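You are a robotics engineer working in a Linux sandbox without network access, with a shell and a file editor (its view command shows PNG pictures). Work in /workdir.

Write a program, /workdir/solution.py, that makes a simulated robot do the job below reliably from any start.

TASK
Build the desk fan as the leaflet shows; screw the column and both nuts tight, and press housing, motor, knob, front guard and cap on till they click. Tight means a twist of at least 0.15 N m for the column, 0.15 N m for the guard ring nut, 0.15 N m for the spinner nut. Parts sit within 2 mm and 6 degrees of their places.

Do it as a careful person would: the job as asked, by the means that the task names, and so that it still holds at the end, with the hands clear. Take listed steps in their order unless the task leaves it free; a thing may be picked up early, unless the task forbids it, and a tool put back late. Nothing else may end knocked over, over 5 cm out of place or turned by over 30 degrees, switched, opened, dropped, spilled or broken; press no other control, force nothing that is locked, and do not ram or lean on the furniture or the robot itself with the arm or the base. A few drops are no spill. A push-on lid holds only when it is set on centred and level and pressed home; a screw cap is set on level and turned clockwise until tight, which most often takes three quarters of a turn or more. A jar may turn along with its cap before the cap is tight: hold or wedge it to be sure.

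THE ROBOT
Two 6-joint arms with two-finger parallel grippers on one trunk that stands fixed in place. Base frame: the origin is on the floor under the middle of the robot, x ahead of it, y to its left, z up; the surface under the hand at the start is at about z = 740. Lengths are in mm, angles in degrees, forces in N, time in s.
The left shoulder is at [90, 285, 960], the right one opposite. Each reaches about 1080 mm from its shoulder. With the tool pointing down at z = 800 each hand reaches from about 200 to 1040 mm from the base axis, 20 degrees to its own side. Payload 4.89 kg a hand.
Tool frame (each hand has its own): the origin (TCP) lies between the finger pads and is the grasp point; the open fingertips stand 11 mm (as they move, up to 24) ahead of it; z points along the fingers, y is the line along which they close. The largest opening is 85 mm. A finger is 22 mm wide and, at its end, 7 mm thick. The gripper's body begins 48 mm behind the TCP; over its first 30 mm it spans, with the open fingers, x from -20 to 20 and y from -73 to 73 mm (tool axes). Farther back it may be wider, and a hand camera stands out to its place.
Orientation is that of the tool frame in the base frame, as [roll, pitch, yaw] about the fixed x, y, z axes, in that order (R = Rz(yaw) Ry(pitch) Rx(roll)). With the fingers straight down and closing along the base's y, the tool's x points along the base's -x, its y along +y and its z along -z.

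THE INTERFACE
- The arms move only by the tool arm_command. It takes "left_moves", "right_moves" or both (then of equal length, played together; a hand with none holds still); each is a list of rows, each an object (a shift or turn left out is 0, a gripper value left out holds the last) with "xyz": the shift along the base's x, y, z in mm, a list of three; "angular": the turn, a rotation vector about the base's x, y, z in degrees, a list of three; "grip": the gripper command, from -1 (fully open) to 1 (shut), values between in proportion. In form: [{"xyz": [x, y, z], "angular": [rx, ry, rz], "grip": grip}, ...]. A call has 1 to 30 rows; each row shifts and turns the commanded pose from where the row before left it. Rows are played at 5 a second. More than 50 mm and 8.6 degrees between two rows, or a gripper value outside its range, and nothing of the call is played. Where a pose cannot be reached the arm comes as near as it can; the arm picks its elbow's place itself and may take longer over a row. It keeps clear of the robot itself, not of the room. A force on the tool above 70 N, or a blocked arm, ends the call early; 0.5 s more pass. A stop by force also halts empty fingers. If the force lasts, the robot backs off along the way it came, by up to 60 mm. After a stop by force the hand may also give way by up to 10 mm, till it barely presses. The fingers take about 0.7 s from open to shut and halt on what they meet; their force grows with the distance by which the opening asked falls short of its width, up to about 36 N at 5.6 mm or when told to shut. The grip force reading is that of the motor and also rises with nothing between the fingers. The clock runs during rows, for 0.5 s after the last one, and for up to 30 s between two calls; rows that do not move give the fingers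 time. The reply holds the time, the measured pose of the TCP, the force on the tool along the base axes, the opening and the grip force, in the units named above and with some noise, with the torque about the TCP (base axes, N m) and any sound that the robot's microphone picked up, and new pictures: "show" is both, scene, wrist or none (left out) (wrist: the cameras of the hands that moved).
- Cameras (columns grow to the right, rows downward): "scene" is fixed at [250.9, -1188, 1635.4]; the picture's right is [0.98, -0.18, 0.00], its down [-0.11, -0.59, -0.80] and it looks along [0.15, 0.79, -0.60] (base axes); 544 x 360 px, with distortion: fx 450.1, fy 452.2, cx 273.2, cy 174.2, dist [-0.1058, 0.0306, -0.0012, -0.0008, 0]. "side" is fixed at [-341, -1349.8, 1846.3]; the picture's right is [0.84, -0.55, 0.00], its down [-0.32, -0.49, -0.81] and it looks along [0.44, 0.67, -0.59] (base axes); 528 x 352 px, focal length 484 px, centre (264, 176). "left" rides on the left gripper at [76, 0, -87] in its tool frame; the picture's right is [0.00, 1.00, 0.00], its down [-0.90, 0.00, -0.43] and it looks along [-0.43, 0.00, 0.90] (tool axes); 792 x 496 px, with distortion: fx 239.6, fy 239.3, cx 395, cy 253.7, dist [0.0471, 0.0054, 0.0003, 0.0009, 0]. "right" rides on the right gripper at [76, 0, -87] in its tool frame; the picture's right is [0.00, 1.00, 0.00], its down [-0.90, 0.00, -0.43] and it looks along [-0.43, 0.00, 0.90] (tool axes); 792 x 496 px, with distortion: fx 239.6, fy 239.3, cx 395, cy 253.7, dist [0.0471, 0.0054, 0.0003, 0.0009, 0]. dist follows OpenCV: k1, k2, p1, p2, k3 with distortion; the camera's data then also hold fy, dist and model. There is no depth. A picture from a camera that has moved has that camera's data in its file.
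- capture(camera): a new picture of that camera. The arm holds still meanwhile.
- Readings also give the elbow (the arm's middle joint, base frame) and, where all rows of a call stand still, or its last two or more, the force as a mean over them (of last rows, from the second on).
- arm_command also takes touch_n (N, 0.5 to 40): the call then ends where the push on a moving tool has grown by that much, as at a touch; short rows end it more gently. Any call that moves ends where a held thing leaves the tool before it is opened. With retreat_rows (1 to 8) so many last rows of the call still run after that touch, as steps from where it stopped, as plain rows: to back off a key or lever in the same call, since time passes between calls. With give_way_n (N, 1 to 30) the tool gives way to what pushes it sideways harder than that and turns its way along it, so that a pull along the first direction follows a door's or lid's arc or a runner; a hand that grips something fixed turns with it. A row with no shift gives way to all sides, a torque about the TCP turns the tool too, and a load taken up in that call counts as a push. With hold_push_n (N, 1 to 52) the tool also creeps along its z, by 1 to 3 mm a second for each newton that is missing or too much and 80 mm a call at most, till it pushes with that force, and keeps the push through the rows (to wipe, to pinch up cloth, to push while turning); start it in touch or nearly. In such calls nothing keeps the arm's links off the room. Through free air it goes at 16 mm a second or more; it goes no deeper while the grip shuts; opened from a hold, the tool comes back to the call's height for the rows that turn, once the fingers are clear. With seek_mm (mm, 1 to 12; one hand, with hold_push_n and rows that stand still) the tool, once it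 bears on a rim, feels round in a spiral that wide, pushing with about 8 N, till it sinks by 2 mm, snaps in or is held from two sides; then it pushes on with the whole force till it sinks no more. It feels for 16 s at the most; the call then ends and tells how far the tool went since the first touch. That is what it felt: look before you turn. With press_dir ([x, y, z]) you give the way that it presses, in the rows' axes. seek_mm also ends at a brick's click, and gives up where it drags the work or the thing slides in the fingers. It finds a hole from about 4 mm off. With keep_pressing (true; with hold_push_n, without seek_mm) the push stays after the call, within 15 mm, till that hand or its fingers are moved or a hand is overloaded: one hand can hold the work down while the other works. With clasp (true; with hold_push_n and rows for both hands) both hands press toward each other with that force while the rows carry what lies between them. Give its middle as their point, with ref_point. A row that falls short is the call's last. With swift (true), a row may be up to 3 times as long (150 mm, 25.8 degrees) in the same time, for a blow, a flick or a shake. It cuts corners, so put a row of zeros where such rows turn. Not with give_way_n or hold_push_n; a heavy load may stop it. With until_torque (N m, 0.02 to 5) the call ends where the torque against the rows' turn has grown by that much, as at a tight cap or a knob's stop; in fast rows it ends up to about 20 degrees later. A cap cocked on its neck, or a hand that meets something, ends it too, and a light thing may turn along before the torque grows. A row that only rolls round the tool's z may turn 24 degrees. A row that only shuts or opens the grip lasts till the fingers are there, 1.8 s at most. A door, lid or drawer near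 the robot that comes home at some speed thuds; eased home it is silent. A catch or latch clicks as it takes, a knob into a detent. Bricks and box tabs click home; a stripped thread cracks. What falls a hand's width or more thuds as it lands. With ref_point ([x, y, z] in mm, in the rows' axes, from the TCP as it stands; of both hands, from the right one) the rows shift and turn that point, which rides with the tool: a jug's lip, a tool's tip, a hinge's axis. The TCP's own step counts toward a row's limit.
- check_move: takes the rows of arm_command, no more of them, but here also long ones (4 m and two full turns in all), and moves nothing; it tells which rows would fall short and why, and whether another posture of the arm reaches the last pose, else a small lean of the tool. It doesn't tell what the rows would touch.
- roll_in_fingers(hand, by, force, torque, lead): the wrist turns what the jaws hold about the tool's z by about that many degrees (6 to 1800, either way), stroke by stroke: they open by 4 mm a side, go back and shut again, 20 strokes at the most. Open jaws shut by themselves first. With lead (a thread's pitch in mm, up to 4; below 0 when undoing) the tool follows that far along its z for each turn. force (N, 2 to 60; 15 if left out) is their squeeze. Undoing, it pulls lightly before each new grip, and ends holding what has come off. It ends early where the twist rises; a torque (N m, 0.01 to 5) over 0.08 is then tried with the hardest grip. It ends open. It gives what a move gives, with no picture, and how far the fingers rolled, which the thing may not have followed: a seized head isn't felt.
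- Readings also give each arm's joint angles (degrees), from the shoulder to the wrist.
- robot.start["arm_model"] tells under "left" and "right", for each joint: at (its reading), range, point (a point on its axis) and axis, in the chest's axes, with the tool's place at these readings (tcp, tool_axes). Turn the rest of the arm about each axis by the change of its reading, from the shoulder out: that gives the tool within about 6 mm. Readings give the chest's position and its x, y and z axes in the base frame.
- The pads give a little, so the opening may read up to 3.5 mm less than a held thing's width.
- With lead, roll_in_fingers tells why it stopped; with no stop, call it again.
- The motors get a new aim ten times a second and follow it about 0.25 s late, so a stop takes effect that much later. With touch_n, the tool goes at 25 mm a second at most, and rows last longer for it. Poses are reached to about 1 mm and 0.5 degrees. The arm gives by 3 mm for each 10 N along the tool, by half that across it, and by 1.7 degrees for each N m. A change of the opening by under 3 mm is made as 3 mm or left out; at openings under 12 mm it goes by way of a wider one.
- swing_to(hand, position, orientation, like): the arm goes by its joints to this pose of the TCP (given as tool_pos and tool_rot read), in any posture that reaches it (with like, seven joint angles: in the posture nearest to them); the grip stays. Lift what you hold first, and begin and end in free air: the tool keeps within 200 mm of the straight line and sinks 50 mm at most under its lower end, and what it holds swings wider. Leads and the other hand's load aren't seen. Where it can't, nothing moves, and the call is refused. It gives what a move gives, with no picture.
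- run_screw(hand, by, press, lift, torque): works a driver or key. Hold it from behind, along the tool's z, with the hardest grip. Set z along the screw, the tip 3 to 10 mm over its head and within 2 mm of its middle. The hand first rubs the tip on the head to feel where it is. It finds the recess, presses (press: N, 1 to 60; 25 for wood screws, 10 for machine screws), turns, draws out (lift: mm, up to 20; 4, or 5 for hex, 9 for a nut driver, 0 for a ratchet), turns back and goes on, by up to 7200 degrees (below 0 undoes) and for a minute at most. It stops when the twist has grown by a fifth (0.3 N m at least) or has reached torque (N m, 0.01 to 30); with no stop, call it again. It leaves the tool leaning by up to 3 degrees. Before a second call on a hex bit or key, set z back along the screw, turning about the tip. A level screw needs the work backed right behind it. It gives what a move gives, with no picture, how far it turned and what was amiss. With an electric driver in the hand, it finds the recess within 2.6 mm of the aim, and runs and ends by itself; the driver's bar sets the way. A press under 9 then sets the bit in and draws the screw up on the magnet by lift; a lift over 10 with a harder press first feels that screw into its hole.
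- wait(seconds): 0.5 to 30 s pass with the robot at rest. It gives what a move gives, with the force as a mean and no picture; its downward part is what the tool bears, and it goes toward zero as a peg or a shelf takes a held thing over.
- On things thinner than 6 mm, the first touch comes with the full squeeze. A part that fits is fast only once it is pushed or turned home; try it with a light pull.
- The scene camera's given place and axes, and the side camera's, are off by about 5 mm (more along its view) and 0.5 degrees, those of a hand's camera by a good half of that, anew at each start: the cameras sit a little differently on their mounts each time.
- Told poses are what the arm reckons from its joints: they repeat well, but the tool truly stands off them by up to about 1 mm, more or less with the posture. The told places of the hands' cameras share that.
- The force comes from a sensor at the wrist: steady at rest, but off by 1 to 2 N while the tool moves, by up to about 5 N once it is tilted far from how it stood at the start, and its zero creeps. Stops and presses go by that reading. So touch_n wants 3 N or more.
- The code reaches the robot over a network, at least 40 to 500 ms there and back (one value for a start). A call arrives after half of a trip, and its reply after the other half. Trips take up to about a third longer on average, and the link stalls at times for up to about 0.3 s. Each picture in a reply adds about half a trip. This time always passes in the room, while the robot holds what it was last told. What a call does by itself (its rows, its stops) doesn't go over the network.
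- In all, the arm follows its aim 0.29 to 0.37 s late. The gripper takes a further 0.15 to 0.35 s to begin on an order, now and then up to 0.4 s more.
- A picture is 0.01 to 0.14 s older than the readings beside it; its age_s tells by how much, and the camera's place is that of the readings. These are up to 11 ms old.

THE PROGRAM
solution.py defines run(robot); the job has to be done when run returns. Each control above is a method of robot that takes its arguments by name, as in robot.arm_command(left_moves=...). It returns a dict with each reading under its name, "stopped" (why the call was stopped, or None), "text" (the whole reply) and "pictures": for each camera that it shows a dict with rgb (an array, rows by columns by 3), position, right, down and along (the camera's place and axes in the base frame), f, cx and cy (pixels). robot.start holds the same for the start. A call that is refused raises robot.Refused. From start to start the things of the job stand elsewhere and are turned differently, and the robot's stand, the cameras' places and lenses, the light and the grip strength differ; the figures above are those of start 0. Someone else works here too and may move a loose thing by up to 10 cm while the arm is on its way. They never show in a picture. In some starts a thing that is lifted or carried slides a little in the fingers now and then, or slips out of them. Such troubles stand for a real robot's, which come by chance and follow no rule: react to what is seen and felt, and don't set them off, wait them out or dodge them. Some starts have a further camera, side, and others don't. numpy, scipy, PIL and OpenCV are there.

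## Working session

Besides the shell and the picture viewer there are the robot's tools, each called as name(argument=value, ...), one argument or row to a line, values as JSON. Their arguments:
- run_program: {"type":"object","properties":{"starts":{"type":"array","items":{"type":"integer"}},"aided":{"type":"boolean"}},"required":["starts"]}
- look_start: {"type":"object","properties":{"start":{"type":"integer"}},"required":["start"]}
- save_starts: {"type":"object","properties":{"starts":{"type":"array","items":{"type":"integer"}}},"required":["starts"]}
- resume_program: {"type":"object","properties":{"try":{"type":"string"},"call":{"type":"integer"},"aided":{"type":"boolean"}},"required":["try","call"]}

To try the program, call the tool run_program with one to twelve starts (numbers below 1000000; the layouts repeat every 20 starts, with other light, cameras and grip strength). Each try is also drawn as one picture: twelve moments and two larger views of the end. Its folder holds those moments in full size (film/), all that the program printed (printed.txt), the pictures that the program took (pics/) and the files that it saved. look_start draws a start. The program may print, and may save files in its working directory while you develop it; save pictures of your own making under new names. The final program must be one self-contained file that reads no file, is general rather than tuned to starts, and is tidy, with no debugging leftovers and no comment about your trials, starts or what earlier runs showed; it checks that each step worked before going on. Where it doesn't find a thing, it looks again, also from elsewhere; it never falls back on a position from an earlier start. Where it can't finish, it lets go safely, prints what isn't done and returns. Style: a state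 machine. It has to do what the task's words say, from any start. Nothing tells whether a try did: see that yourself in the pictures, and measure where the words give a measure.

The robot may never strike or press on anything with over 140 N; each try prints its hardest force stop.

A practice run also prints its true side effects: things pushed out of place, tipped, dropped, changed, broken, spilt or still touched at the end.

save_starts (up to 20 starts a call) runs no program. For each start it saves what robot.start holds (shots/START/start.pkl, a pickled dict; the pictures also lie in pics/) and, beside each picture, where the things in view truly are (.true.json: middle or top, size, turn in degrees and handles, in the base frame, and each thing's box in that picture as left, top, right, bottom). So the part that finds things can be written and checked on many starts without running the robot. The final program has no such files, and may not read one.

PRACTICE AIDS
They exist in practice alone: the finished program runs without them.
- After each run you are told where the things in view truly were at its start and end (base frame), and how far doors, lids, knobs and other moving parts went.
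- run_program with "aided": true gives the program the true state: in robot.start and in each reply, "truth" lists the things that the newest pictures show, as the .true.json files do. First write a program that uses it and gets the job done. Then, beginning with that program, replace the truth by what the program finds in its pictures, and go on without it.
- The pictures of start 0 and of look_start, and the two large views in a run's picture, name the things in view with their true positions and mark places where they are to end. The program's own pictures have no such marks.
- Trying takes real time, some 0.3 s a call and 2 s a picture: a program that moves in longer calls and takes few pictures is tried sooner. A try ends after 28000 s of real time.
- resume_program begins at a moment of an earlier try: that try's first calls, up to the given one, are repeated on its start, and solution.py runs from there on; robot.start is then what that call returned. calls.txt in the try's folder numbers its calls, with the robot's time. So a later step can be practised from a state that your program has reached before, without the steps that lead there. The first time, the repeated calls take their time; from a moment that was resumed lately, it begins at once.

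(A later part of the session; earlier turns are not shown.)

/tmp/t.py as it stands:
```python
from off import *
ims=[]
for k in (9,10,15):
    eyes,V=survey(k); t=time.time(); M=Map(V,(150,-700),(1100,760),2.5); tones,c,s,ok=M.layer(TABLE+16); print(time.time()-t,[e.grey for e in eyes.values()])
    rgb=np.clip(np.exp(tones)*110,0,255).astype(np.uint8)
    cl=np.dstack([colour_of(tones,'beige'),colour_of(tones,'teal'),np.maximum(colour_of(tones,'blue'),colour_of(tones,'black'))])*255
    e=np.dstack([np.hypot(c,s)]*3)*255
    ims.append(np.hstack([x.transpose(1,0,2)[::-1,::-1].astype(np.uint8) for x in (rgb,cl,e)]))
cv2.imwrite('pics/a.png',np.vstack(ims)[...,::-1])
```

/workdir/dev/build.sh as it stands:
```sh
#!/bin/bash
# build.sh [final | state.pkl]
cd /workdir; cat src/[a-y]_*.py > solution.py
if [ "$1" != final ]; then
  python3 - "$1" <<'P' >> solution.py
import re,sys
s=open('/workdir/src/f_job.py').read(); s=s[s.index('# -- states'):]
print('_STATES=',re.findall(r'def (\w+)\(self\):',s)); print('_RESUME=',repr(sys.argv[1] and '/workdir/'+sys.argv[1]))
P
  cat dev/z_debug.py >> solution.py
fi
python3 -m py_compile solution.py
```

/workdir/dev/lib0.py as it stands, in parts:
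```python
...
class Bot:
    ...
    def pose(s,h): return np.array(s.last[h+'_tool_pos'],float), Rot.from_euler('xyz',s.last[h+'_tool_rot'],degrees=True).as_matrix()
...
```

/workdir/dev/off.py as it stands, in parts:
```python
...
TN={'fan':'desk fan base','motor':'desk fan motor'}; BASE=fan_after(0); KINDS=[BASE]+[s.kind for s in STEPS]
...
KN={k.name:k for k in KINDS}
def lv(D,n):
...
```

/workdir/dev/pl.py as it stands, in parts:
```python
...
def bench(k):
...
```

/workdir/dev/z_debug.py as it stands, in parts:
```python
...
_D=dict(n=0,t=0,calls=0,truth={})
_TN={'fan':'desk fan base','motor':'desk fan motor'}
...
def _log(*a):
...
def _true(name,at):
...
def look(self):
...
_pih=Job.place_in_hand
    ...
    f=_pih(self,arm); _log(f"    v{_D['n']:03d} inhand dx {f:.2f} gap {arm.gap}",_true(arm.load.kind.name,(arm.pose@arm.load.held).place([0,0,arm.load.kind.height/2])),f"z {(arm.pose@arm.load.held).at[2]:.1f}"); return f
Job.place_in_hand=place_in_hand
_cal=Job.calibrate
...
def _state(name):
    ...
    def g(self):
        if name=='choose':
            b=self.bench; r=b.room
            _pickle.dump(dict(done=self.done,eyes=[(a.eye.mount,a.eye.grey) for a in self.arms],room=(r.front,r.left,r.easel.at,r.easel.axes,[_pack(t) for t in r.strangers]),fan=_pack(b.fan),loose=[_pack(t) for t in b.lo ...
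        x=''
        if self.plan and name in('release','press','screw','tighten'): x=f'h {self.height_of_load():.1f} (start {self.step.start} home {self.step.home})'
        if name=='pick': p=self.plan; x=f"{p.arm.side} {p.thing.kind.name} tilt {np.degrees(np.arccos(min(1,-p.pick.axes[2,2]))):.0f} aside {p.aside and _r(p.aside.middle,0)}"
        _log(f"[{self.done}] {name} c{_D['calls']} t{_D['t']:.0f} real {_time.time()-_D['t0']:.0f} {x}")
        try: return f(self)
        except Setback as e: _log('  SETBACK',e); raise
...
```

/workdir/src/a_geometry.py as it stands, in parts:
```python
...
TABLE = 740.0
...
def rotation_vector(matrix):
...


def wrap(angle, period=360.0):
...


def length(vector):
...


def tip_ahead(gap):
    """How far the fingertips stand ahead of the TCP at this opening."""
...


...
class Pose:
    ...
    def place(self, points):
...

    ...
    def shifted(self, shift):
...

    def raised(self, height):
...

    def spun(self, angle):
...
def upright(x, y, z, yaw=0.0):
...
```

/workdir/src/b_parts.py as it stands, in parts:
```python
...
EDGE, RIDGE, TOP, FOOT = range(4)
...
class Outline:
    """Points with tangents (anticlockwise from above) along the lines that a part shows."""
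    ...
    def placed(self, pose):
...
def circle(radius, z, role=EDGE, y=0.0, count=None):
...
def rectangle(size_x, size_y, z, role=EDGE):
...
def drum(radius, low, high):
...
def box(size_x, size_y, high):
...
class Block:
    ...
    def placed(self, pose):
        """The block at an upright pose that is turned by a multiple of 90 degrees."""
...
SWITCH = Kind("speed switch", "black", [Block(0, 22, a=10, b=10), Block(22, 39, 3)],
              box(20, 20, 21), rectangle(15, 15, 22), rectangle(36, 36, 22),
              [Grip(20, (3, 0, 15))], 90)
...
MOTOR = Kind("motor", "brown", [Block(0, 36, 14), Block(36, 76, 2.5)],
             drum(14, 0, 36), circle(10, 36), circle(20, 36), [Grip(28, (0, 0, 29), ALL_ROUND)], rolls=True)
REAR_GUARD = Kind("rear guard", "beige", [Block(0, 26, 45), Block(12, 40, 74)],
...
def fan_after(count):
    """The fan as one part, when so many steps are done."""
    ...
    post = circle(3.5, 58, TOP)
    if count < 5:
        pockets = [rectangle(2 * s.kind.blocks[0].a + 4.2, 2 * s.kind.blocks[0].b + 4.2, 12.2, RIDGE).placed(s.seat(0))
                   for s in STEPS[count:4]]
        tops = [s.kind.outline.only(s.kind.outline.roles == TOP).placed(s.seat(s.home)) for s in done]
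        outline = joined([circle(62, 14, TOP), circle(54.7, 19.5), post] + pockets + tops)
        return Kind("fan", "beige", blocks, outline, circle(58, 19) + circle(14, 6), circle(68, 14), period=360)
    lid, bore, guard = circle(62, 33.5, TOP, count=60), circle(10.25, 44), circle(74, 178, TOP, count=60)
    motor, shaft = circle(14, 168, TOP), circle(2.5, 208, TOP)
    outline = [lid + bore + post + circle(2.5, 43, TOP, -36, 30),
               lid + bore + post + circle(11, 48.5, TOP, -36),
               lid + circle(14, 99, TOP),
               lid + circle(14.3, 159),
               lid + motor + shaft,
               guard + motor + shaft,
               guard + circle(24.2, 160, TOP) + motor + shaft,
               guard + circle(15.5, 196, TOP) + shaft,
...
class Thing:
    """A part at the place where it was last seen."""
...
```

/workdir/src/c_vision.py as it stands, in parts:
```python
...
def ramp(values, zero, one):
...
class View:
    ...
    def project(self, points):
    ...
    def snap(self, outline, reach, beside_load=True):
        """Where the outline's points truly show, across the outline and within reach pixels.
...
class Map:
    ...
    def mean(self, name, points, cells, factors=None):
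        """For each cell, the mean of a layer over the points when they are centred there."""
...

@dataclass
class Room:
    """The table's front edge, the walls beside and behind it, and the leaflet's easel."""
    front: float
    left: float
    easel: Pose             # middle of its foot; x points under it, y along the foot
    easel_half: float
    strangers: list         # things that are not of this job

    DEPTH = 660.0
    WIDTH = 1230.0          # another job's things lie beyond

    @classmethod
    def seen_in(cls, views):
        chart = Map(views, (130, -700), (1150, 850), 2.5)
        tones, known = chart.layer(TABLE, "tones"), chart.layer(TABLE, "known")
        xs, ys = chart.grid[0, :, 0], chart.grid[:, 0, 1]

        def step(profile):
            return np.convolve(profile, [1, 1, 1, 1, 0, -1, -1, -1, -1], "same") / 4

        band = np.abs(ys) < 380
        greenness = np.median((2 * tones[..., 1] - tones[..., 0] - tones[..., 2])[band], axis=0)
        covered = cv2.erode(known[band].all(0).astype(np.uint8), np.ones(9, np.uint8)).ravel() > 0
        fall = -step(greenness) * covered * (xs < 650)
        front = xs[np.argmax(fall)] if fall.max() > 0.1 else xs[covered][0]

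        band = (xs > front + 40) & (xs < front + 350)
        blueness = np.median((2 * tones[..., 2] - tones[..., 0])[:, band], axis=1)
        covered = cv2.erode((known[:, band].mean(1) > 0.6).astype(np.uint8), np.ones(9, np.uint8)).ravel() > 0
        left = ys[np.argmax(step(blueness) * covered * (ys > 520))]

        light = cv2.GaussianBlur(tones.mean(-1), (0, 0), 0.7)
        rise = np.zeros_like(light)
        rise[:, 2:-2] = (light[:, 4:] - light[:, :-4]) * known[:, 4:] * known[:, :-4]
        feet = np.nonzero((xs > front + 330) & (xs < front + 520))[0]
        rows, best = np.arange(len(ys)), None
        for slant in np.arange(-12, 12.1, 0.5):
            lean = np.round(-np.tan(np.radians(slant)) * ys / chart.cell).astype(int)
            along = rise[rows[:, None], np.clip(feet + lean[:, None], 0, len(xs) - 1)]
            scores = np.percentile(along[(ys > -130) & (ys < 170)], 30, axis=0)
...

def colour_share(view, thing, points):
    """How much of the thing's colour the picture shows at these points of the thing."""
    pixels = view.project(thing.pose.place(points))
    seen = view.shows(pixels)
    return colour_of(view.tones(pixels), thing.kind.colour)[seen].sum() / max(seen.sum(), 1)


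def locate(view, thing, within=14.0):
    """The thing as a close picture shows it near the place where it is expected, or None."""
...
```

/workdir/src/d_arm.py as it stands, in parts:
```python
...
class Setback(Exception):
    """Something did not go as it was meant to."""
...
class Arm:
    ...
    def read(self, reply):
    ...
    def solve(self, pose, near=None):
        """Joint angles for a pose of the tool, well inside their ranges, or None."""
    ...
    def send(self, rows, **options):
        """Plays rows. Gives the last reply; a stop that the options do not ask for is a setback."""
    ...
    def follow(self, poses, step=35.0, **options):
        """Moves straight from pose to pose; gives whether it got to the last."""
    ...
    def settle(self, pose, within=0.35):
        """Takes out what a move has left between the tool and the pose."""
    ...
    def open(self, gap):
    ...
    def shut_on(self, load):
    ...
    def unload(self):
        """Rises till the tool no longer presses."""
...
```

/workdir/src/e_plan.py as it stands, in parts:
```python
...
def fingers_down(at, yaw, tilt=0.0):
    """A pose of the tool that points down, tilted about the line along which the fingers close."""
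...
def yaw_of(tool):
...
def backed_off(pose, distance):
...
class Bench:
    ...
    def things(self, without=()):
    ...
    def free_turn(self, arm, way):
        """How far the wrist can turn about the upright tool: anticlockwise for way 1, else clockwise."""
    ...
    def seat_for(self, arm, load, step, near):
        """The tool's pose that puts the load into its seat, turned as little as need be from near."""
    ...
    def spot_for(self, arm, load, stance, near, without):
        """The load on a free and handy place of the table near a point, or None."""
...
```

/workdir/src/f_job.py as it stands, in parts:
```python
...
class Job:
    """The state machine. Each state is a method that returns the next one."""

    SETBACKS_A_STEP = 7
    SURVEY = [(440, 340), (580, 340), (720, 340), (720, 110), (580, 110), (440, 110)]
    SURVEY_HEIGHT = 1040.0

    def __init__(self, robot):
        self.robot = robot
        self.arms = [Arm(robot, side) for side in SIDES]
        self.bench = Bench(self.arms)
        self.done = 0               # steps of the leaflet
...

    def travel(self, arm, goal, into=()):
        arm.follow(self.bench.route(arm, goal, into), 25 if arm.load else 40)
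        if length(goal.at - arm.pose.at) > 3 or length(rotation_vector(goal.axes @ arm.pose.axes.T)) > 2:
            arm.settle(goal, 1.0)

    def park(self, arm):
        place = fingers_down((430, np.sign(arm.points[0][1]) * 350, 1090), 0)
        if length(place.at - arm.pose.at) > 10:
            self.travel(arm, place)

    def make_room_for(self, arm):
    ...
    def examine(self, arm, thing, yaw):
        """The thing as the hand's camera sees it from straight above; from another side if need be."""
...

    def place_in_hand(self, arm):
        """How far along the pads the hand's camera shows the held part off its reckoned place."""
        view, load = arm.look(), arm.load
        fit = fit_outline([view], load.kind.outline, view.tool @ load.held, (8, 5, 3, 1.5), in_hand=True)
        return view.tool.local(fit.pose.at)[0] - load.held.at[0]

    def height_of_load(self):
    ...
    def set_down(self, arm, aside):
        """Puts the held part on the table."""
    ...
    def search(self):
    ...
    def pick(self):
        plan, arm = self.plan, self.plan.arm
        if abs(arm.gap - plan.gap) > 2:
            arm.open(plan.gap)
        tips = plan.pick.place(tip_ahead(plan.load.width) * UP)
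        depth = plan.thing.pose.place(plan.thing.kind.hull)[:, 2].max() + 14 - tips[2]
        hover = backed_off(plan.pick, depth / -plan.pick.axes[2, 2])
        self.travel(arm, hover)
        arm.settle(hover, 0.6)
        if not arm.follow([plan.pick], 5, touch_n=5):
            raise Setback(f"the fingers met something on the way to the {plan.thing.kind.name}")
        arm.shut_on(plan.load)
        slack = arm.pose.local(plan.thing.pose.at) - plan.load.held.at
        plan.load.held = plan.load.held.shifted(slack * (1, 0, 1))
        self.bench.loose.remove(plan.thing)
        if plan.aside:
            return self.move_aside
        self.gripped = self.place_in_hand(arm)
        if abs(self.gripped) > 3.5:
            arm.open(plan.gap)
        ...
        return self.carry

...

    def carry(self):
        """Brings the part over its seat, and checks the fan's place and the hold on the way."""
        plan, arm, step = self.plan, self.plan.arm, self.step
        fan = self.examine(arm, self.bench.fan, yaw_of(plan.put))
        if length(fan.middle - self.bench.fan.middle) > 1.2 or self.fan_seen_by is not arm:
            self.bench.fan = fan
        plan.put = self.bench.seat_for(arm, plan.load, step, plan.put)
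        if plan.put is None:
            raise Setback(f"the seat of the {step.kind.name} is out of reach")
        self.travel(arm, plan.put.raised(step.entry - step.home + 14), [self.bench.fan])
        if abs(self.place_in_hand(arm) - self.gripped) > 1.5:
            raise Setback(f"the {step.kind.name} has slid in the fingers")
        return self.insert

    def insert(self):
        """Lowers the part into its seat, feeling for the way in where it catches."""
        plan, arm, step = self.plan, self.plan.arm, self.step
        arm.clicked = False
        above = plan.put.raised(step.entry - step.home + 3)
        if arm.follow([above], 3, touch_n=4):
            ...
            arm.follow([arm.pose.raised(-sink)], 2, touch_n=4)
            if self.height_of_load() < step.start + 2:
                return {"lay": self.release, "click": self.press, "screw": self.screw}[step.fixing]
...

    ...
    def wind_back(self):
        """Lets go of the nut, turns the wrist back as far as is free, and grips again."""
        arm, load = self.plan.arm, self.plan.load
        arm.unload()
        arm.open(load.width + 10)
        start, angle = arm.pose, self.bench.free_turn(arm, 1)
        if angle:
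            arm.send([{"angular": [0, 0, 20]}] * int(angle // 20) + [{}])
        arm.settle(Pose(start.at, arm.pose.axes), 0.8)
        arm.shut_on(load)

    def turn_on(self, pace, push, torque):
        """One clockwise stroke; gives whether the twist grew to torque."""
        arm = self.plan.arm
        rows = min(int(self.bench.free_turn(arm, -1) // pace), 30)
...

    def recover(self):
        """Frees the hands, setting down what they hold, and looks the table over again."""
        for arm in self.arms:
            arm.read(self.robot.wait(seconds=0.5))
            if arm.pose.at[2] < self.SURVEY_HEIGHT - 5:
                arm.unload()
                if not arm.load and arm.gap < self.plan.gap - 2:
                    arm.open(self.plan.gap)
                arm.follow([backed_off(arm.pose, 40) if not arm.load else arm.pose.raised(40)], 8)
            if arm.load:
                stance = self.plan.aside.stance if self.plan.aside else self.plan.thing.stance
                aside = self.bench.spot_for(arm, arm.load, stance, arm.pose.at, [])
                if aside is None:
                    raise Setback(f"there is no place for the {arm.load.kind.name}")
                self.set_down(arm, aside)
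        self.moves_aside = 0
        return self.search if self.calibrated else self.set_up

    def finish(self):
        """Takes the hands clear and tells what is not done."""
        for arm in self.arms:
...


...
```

View /tmp/m.png

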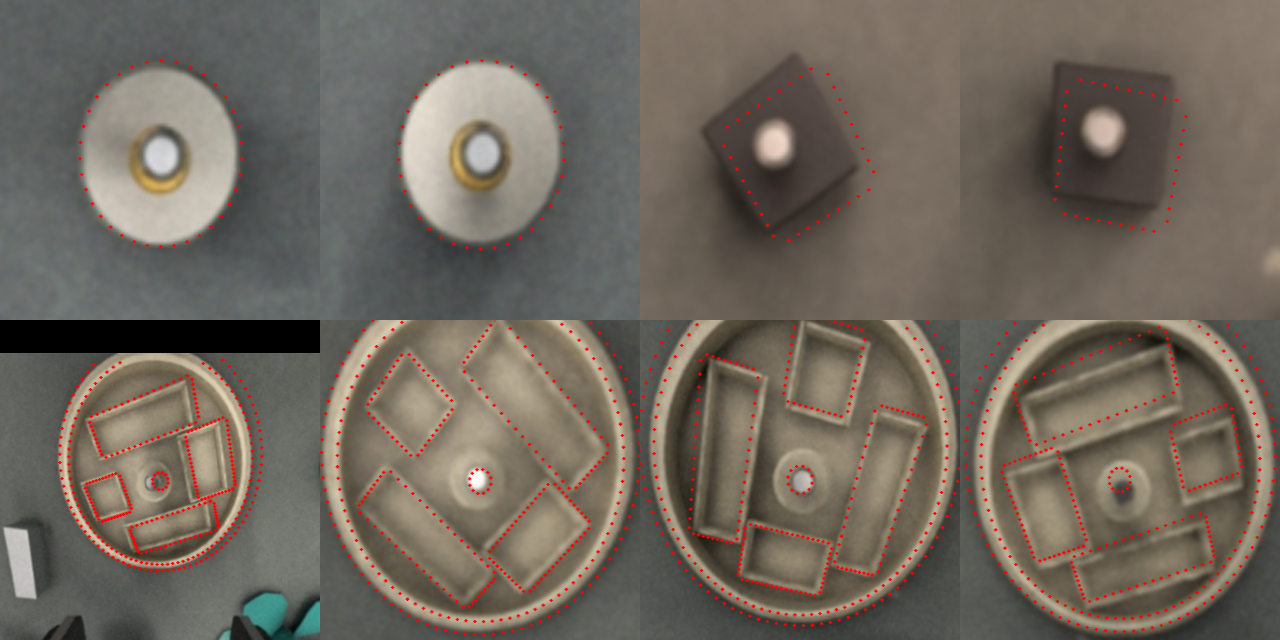

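```bash
cd /workdir; python3 - <<'P'
def sub(f,a,b):
    s=open(f).read(); assert s.count(a)>=1,(f,a); open(f,'w').write(s.replace(a,b,1))
f='src/c_vision.py'
s=open(f).read(); a=s.index('@dataclass\nclass Fit'); b=s.index('def colour_share')
s=s[:a]+'''@dataclass
class Fit:
    pose: Pose
    support: float          # the share of the outline in sight that lies on an edge
    in_sight: float         # the share of the outline that is in sight
    growth: float           # the share by which the outline shows larger than it is given


def fit_outline(views, outline, pose, reaches=(5, 3, 1.5), in_hand=False, eye=None, starts=None):
    """Shifts and turns a pose on the level till the outline lies on the pictures' edges.

    A part in the hand can only shift along the pads. With eye, the mount of that camera is corrected too;
    starts then tells where each view shows the outline.
    """
    doubt = [20, 0.02, 0.02, 1e-4] if in_hand else [20, 20, 5, 0.01]
    doubt = np.array([20, 20, 5, 1e-4, 3, 3, 7, 0.35, 0.35, 0.35] if eye else doubt)
    change = np.r_[np.zeros(4), eye.mount if eye else []]
    ways = (views[0].tool.axes if in_hand else np.eye(3))[:, :2]
    middle = outline.points.mean(0)

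    def moved(values):
        if eye:
            eye.mount = values[4:]
        return pose.shifted(ways @ values[:2]).spun(values[2])

    def grown(points, values):
        return points + values[3] * (points - middle)

    def misfit(values):
        now = moved(values)
        return np.concatenate([((view.project(now.place(grown(points, values))) - pixels) * normals).sum(1)
                               for view, points, pixels, normals, _ in marks])

    for reach in reaches:
        marks = []
        sized = Outline(grown(outline.points, change), outline.tangents, outline.roles)
        for view, start in zip(views, starts or [moved(change)] * len(views)):
            seen, *found = view.snap(sized.placed(start), reach, not in_hand)
            marks.append([view, outline.points[seen]] + [values[seen] for values in found])
        starts = None
        contrast = np.concatenate([mark[4] for mark in marks])
        for _ in range(5):
            errors = misfit(change)
            slopes = np.array([(misfit(change + step) - errors) / 0.001 for step in 0.001 * np.eye(len(change))])
            weights = ramp(contrast, 0.02, 0.15) / (1 + (errors / (0.35 * reach)) ** 2)
            change = change - np.linalg.solve((slopes * weights) @ slopes.T + np.diag(doubt ** -2.0),
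                                              (slopes * weights) @ errors + change / doubt ** 2)
    on_edge = (np.abs(misfit(change)) < 1.0) & (contrast > 0.05)
    return Fit(moved(change), on_edge.sum() / max(len(on_edge), 10),
               len(on_edge) / len(views) / (outline.roles != FOOT).sum(), change[3])


'''+s[b:]
open(f,'w').write(s)
P
cat > dev/re.py.tmp <<'E'
E
rm dev/re.py.tmp
cat > dev/rl.py <<'E'
# re-run locate on all logged close views; per kind statistics against the truth
import os; os.environ['OMP_NUM_THREADS']='1'; os.environ['OPENBLAS_NUM_THREADS']='1'
from off import *
import re,collections
from multiprocessing import Pool
cv2.setNumThreads(1)
def one(a):
    D,n,name,x,y,yaw,lying=a; v=lv(D,n); done=v.d['done']; k=fan_after(done) if name=='fan' else KN[name]
    tr=v.d['truth'].get(TN.get(name,name)); 
    if not tr: return None
    t=min(tr,key=lambda t:np.hypot(t['centre'][0]-x,t['centre'][1]-y))
    if np.hypot(t['centre'][0]-x,t['centre'][1]-y)>12 or 5<t['tilt']<80 or t['tilt']>100: return None
    if t['tilt']>80 and len(k.stances)<2: return None
    st=k.stances[int(t['tilt']>80)]; rng=np.random.default_rng(n); d=rng.uniform(-2,2,2)
    f=locate(v,Thing(k,st,upright(x+d[0],y+d[1],TABLE,yaw)@st.rest))
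    lab=(name+(str(done) if v.d['mount'][0] else 'pre') if name=='fan' else name)+('-L' if t['tilt']>80 else '')
    if f is None: return lab,D[-12:],n,None
    ft=fit_outline([v],st.outline,f.pose); c=f.pose.place([0,0,k.height/2])
    ye=wrap(rotation_vector(f.pose.axes)[2]-t['yaw']+(90 if name=='battery pack' else 0),st.period) if st.period and t['tilt']<80 else 0
    return lab,D[-12:],n,[*(c[:2]-t['centre'][:2]),ye,ft.support,ft.growth*100,colour_share(v,f,st.filled),colour_share(v,f,st.empty)]
if __name__=='__main__':
    jobs=[]; only=os.environ.get('K','')
    for D in sum([sorted(glob.glob('/workdir/runs/'+p+'*')) for p in sys.argv[1:]],[]):
        for m in re.finditer(r'v(\d+) locate (.*?) (ok|NONE) at \[(.*?), (.*?)\] yaw (\S+)',open(D+'/log.txt').read()):
            if re.search(only,m[2]): jobs.append((D,int(m[1]),m[2],float(m[4]),float(m[5]),float(m[6]),0))
    R=collections.defaultdict(list)
    with Pool(2) as p:
        for r in p.imap(one,jobs,8):
            if r: R[r[0]].append(r)
    for k,rs in sorted(R.items()):
        a=np.array([r[3] for r in rs if r[3]]); bad=[f'{r[1][-11:]}:{r[2]}' for r in rs if not r[3]]
        if len(a):
            e=np.hypot(a[:,0],a[:,1]); w=[r for r in rs if r[3]][np.argmax(e)]
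            print(f'{k[:14]:14s} n{len(rs):3d} err {np.median(e):.1f}/{e.max():.1f} ({w[1][-10:]}:{w[2]}) yaw {np.abs(a[:,2]).max():.1f} sup {a[:,3].min():.2f}/{np.median(a[:,3]):.2f} gr {a[:,4].min():.1f}/{np.median(a[:,4]):.1f}/{a[:,4].max():.1f} col {a[:,5].min():.2f}/{a[:,6].max():.2f}',len(bad) or '',*bad[:3])
        else: print(k,'all bad',bad[:3])
E
cd dev; time python3 rl.py 020 021
```

```text
ballast weight n 10 err 0.4/0.9 (20_start12:99) yaw 0.6 sup 0.89/0.99 gr -1.6/-1.1/-0.2 col 1.00/1.00 
base cover     n  2 err 0.3/0.5 (20_start12:131) yaw 0.2 sup 1.00/1.00 gr -0.9/-0.8/-0.7 col 1.00/0.23 
battery pack   n  5 err 0.4/0.9 (021_start1:74) yaw 0.8 sup 0.88/0.94 gr -0.8/-0.5/-0.2 col 1.00/0.00 
column         n  2 err 0.4/0.5 (21_start12:72) yaw 0.0 sup 0.94/0.96 gr -0.8/-0.6/-0.4 col 1.00/0.00 
fan0           n 14 err 0.4/0.7 (20_start12:25) yaw 0.3 sup 0.98/0.98 gr -0.1/-0.0/0.1 col 1.00/0.00 
fan1           n  7 err 0.5/1.4 (021_start1:34) yaw 0.4 sup 0.95/0.97 gr -0.1/0.0/0.2 col 1.00/0.00 
fan10          n 19 err 1.1/1.6 (21_start12:157) yaw 0.0 sup 0.86/0.91 gr -0.4/-0.2/-0.0 col 0.83/0.29 
fan11          n  2 err 1.4/1.5 (21_start12:162) yaw 0.0 sup 0.80/0.81 gr 0.0/0.1/0.1 col 1.00/0.00 
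fan12          n  2 err 0.7/0.8 (21_start12:164) yaw 0.0 sup 0.89/0.89 gr 0.0/0.0/0.1 col 0.80/0.00 
fan13          n  2 err 1.1/1.2 (21_start12:169) yaw 0.0 sup 0.91/0.96 gr 0.0/0.2/0.4 col 1.00/0.06 
fan14          n  2 err 1.3/1.4 (21_start12:174) yaw 0.0 sup 0.91/0.92 gr -0.1/0.0/0.1 col 1.00/0.00 
fan15          n  1 err 1.1/1.1 (21_start12:179) yaw 0.0 sup 0.98/0.98 gr -0.1/-0.1/-0.1 col 1.00/0.32 
fan2           n  8 err 0.4/1.2 (021_start1:36) yaw 0.5 sup 0.89/0.93 gr -0.1/-0.1/0.1 col 0.99/0.00 
fan3           n  9 err 0.5/0.8 (021_start1:76) yaw 0.5 sup 0.82/0.87 gr -0.2/-0.0/0.0 col 0.99/0.00 
fan4           n  4 err 0.6/0.6 (21_start12:48) yaw 0.6 sup 0.78/0.82 gr -0.2/-0.0/0.0 col 0.98/0.00 
fan5           n  9 err 0.5/0.9 (20_start12:136) yaw 4.8 sup 0.88/0.93 gr -0.9/-0.8/-0.5 col 0.99/0.29 
fan6           n  4 err 0.9/1.2 (20_start12:158) yaw 1.1 sup 0.94/0.96 gr -0.7/-0.5/-0.5 col 0.99/0.00 
fan7           n  6 err 0.4/1.0 (21_start12:80) yaw 0.0 sup 0.87/0.90 gr -0.8/-0.6/-0.5 col 1.00/0.00 
fan8           n  8 err 1.1/1.3 (21_start12:145) yaw 0.0 sup 0.69/0.76 gr 0.2/0.4/0.7 col 1.00/0.00 
fan9           n  6 err 0.8/1.6 (21_start12:147) yaw 0.0 sup 0.77/0.88 gr -0.6/-0.5/0.4 col 1.00/0.00 
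fanpre         n 42 err 2.3/4.9 (021_start1:22) yaw 0.6 sup 0.78/0.99 gr -4.4/0.1/3.7 col 0.65/0.00 1 /021_start0:13
front guard    n  1 err 0.7/0.7 (21_start12:170) yaw 0.0 sup 0.95/0.95 gr 0.1/0.1/0.1 col 1.00/0.00 
guard ring nut n  1 err 0.2/0.2 (21_start12:155) yaw 0.0 sup 0.99/0.99 gr 0.7/0.7/0.7 col 1.00/0.00 
hub cap        n  1 err 0.4/0.4 (21_start12:175) yaw 0.0 sup 1.00/1.00 gr -1.1/-1.1/-1.1 col 1.00/0.00 
motor          n 10 err 0.7/0.8 (21_start12:84) yaw 0.0 sup 0.75/0.92 gr -0.9/-0.6/-0.4 col 1.00/0.02 
motor housing  n  2 err 0.6/0.6 (21_start12:78) yaw 0.0 sup 0.94/0.94 gr -0.9/-0.8/-0.7 col 1.00/0.00 
propeller      n  1 err 1.9/1.9 (21_start12:160) yaw 0.0 sup 0.87/0.87 gr -0.4/-0.4/-0.4 col 0.81/0.00 
rear guard     n  2 err 0.4/0.4 (20_start12:176) yaw 0.0 sup 0.96/0.97 gr 0.1/0.1/0.2 col 0.91/0.00 
speed knob     n  3 err 0.3/0.8 (20_start12:137) yaw 0.0 sup 0.79/0.93 gr -0.9/-0.7/-0.3 col 1.00/0.00 
speed switch   n  6 err 0.5/0.7 (021_start1:38) yaw 0.8 sup 0.64/0.75 gr -0.5/-0.4/0.0 col 0.84/0.21 1 /021_start1:39
spinner nut    n  1 err 0.2/0.2 (21_start12:165) yaw 0.0 sup 1.00/1.00 gr 0.0/0.0/0.0 col 1.00/0.00 
real	0m10.352s
user	0m18.999s
sys	0m0.614s
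```

```bash
cd /workdir; python3 - <<'P'
def sub(f,a,b):
    s=open(f).read(); assert s.count(a)>=1,(f,a); open(f,'w').write(s.replace(a,b,1))
f='src/c_vision.py'
sub(f,'''    doubt = [20, 0.02, 0.02, 1e-4] if in_hand else [20, 20, 5, 0.01]
''','''    middle = outline.points.mean(0)
    doubt = [20, 0.02, 0.02, 1e-4] if in_hand else [20, 20, 5, 0.005 + 0.4 / np.abs(outline.points - middle)[:, :2].max()]
''')
sub(f,'''[:, :2]
    middle = outline.points.mean(0)
''','''[:, :2]
''')
sub('src/b_parts.py',"box(20, 20, 21), rectangle(15, 15, 22)","box(20, 20, 21) + circle(2.5, 39, TOP), rectangle(15, 15, 22)")
P
cd dev; python3 rl.py 020 021 | cut -c1-150 | grep -vE "^fan[0-4] "; cat t.py | head -30
```

```text
ballast weight n 10 err 0.4/0.9 (20_start12:99) yaw 0.6 sup 0.91/0.98 gr -1.9/-1.3/-0.2 col 1.00/1.00 
base cover     n  2 err 0.3/0.5 (20_start12:131) yaw 0.2 sup 1.00/1.00 gr -0.9/-0.8/-0.8 col 1.00/0.23 
battery pack   n  5 err 0.3/0.9 (021_start1:74) yaw 0.8 sup 0.94/0.96 gr -1.3/-0.7/-0.4 col 1.00/0.00 
column         n  2 err 0.5/0.6 (21_start12:72) yaw 0.0 sup 0.97/0.99 gr -1.3/-1.1/-0.8 col 1.00/0.00 
fan10          n 19 err 1.1/1.6 (21_start12:157) yaw 0.0 sup 0.84/0.90 gr -0.4/-0.2/-0.0 col 0.83/0.29 
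fan11          n  2 err 1.4/1.5 (21_start12:162) yaw 0.0 sup 0.80/0.80 gr 0.0/0.1/0.1 col 1.00/0.00 
fan12          n  2 err 0.7/0.8 (21_start12:164) yaw 0.0 sup 0.87/0.88 gr 0.0/0.0/0.1 col 0.80/0.00 
fan13          n  2 err 1.1/1.2 (21_start12:169) yaw 0.0 sup 0.91/0.96 gr 0.0/0.2/0.4 col 1.00/0.06 
fan14          n  2 err 1.3/1.3 (21_start12:174) yaw 0.0 sup 0.92/0.93 gr -0.1/0.0/0.1 col 1.00/0.00 
fan15          n  1 err 1.1/1.1 (21_start12:179) yaw 0.0 sup 0.99/0.99 gr -0.1/-0.1/-0.1 col 1.00/0.31 
fan5           n  9 err 0.5/0.9 (20_start12:136) yaw 4.9 sup 0.88/0.94 gr -0.9/-0.8/-0.5 col 0.99/0.29 
fan6           n  4 err 0.9/1.2 (20_start12:158) yaw 1.1 sup 0.94/0.96 gr -0.7/-0.6/-0.5 col 0.99/0.00 
fan7           n  6 err 0.4/1.0 (21_start12:80) yaw 0.0 sup 0.87/0.89 gr -0.9/-0.7/-0.4 col 1.00/0.00 
fan8           n  8 err 1.2/1.3 (21_start12:145) yaw 0.0 sup 0.61/0.72 gr 0.3/0.6/0.9 col 1.00/0.00 
fan9           n  6 err 0.8/1.6 (21_start12:147) yaw 0.0 sup 0.74/0.85 gr -0.6/-0.5/0.4 col 1.00/0.00 
fanpre         n 42 err 2.3/4.9 (021_start1:22) yaw 0.6 sup 0.93/0.99 gr -4.4/0.1/3.7 col 0.65/0.00 1 /021_start0:13
front guard    n  1 err 0.7/0.7 (21_start12:170) yaw 0.0 sup 0.94/0.94 gr 0.1/0.1/0.1 col 1.00/0.00 
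guard ring nut n  1 err 0.2/0.2 (21_start12:155) yaw 0.0 sup 0.99/0.99 gr 0.8/0.8/0.8 col 1.00/0.00 
hub cap        n  1 err 0.4/0.4 (21_start12:175) yaw 0.0 sup 1.00/1.00 gr -1.1/-1.1/-1.1 col 1.00/0.00 
motor          n 10 err 0.7/0.8 (21_start12:83) yaw 0.0 sup 0.92/0.97 gr -5.0/-4.8/-4.7 col 1.00/0.03 
motor housing  n  2 err 0.6/0.6 (21_start12:78) yaw 0.0 sup 0.93/0.94 gr -1.0/-0.9/-0.8 col 1.00/0.00 
propeller      n  1 err 1.9/1.9 (21_start12:160) yaw 0.0 sup 0.88/0.88 gr -0.7/-0.7/-0.7 col 0.81/0.00 
rear guard     n  2 err 0.4/0.4 (20_start12:176) yaw 0.0 sup 0.96/0.98 gr -0.1/0.1/0.2 col 0.91/0.00 
speed knob     n  3 err 0.3/1.0 (20_start12:137) yaw 0.0 sup 0.96/0.96 gr -2.5/-1.8/-1.6 col 1.00/0.00 
speed switch   n  6 err 0.7/1.0 (021_start1:38) yaw 0.6 sup 0.77/0.87 gr -4.8/-4.3/0.7 col 0.82/0.21 
spinner nut    n  1 err 0.2/0.2 (21_start12:165) yaw 0.0 sup 1.00/1.00 gr 0.0/0.0/0.0 col 1.00/0.00 
import os; os.environ['OMP_NUM_THREADS']='1'; os.environ['OPENBLAS_NUM_THREADS']='1'
from off import *
from multiprocessing import Pool
cv2.setNumThreads(1)
def one(k):
    t=time.time(); eyes,V,room=survey(k); T=layout(k)
    o=f'{k} s{len(room.strangers)}|'
    F=find_parts(V,room,KINDS)
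    chart=Map(V,(room.front-90,room.left-1270),(room.front+660,room.left+30),2.0); al=room.holds(chart.grid,5.)&chart.layer(TABLE,'known')
    for kd,f in zip(KINDS,F):
        if f is None: o+=f' {kd.name}:NONE'; continue
        c=[x for x in T if x['name']==TN.get(f.kind.name,f.kind.name)]
        mid=f.pose.place([0,0,f.kind.height/2])
        e=min(np.hypot(*(mid[:2]-x['centre'][:2])) for x in c)
        ly=c[0]['foot_top_z'][1]-740<f.kind.height-5
        fp=max([q.score for st in kd.stances for q in chart.candidates(kd,st,al,12) if not any(q.overlaps(g) for g in F+room.strangers if g)],default=0)
        o+=f' {f.kind.name.split()[-1][:3]}{"L" if f.stance.name!="upright" else ""}{"?!" if ly!=(f.stance.name!="upright") else ""}:{f.score*100:.0f}'+(f'/{fp*100:.0f}' if fp>0.05 else '')+(f'[!{e:.0f} {mid[:2].round()}]' if e>10 else '')
    return o
with Pool(2) as p:
    for o in p.imap(one,[int(a) for a in sys.argv[1:]] or range(20)): print(o,flush=True)
```

```bash
cd /workdir; python3 - <<'P'
def sub(f,a,b):
    s=open(f).read(); assert s.count(a)>=1,(f,a); open(f,'w').write(s.replace(a,b,1))
def between(f,a,b,new):
    s=open(f).read(); i=s.index(a); j=s.index(b,i); open(f,'w').write(s[:i]+new+s[j:])
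f='src/b_parts.py'
sub(f,"drum(14, 0, 36), circle(10, 36)","drum(13.4, 0, 36), circle(10, 36)")
sub(f,"motor, shaft = circle(14, 168, TOP)","motor, shaft = circle(13.4, 168, TOP)")
f='src/f_job.py'
between(f,'    def travel(','    def park','''    def travel(self, arm, goal, into=()):
        """Goes to the goal by a free way; feelingly where the last stretch leads in between things."""
        route = self.bench.route(arm, goal, into)
        arm.follow(route[:-1] if into else route, 25 if arm.load else 40)
        if into and not arm.follow([goal], 5, touch_n=5):
            raise Setback("something is in the way")
        if length(goal.at - arm.pose.at) > 3 or length(rotation_vector(goal.axes @ arm.pose.axes.T)) > 2:
            arm.settle(goal, 1.0)

''')
sub(f,'''    def place_in_hand(self, arm):
        """How far along the pads the hand's camera shows the held part off its reckoned place."""
        view, load = arm.look(), arm.load
''','''    def place_in_hand(self, view):
        """How far along the pads the view shows the held part off its reckoned place."""
        load = self.plan.load
''')
sub(f,"self.gripped = self.place_in_hand(arm)","self.gripped = self.place_in_hand(arm.look())")
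between(f,'    def carry(','    def insert','''    def carry(self):
        """Brings the part over its seat, and checks the hold and the fan's place there."""
        plan, arm, step, fan = self.plan, self.plan.arm, self.step, self.bench.fan
        for fan_checked in (False, True):
            plan.put = self.bench.seat_for(arm, plan.load, step, plan.put)
            if plan.put is None:
                raise Setback(f"the seat of the {step.kind.name} is out of reach")
            self.travel(arm, plan.put.raised(step.entry - step.home + 10), [self.bench.fan])
            view = arm.look()
            if abs(self.place_in_hand(view) - self.gripped) > 1.5:
                raise Setback(f"the {step.kind.name} has slid in the fingers")
            fit = fit_outline([view], fan.stance.outline, fan.pose)
            if fan_checked or (fit.in_sight > 0.1 and fit.support > 0.5 and length(fit.pose.at - fan.pose.at) < 2.5):
                return self.insert
            found = self.examine(arm, fan, yaw_of(plan.put))
            if length(found.middle - fan.middle) > 1.2:
                self.bench.fan = found

''')
sub(f,"if self.height_of_load() < step.start + 2:","if self.height_of_load() < step.start + 3:")
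sub(f,'''        arm, load = self.plan.arm, self.plan.load
        arm.unload()
        arm.open(load.width + 10)
        start, angle = arm.pose, self.bench.free_turn(arm, 1)
        if angle:
            arm.send([{"angular": [0, 0, 20]}] * int(angle // 20) + [{}])
        arm.settle(Pose(start.at, arm.pose.axes), 0.8)
        arm.shut_on(load)
''','''        arm, load = self.plan.arm, self.plan.load
        nut = arm.pose @ load.held
        arm.unload()
        arm.open(load.width + 10)
        rows = [{"angular": [0, 0, 20]}] * int(self.bench.free_turn(arm, 1) // 20)
        arm.send(rows + [{}])
        grip = self.step.kind.grips[0]
        height = nut.at[2] + grip.tips[2] + tip_ahead(grip.width)
        arm.settle(fingers_down((*nut.at[:2], height), yaw_of(arm.pose)), 0.6)
        arm.shut_on(load)
        load.held = upright(0, 0, arm.pose.at[2] - nut.at[2]) @ Pose(np.zeros(3), load.held.axes)
''')
between(f,'    def recover(','    def finish','''    def recover(self):
        """Frees the hands: sets down what they hold, or else looks the table over again."""
        self.moves_aside = 0
        for arm in self.arms:
            arm.read(self.robot.wait(seconds=0.5))
            if arm.pose.at[2] < self.SURVEY_HEIGHT - 5:
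                arm.unload()
                if not arm.load and self.plan and arm.gap < self.plan.gap - 2:
                    arm.open(self.plan.gap)
                arm.follow([backed_off(arm.pose, 40) if not arm.load else arm.pose.raised(30)], 8)
            if arm.load:
                stance = self.plan.aside.stance if self.plan.aside else self.plan.thing.stance
                aside = self.bench.spot_for(arm, arm.load, stance, arm.pose.at, [])
                if aside is None:
                    raise Setback(f"there is no place for the {arm.load.kind.name}")
                self.set_down(arm, aside)
                return self.choose
        return self.search if self.calibrated else self.set_up

''')
sub(f,"SETBACKS_A_STEP = 7","SETBACKS_A_STEP = 4")
f='dev/z_debug.py'
between(f,'def place_in_hand','Job.place_in_hand=','''def place_in_hand(self,view):
    arm=self.plan.arm; f=_pih(self,view); fan=self.bench.fan; ft=fit_outline([view],fan.stance.outline,fan.pose)
    _log(f"    v{_D['n']:03d} inhand dx {f:.2f} gap {arm.gap}",_true(arm.load.kind.name,(arm.pose@arm.load.held).place([0,0,arm.load.kind.height/2])),f"z {(arm.pose@arm.load.held).at[2]:.1f}",f"fan {ft.in_sight:.2f} {ft.support:.2f} {length(ft.pose.at-fan.pose.at):.1f}" if length((arm.pose.at-fan.pose.at)[:2])<75 else ''); return f
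''')
sub(f,"        if name=='pick':","        if name=='choose' and self.plan and self.plan.thing not in self.bench.loose: x='now '+str([(t['centre'],t['tilt'],t['foot_top_z']) for t in _D['truth'].get(_TN.get(self.plan.thing.kind.name,self.plan.thing.kind.name),[])])\n        if name=='pick':")
P
dev/build.sh
```

```text
(no output)
```

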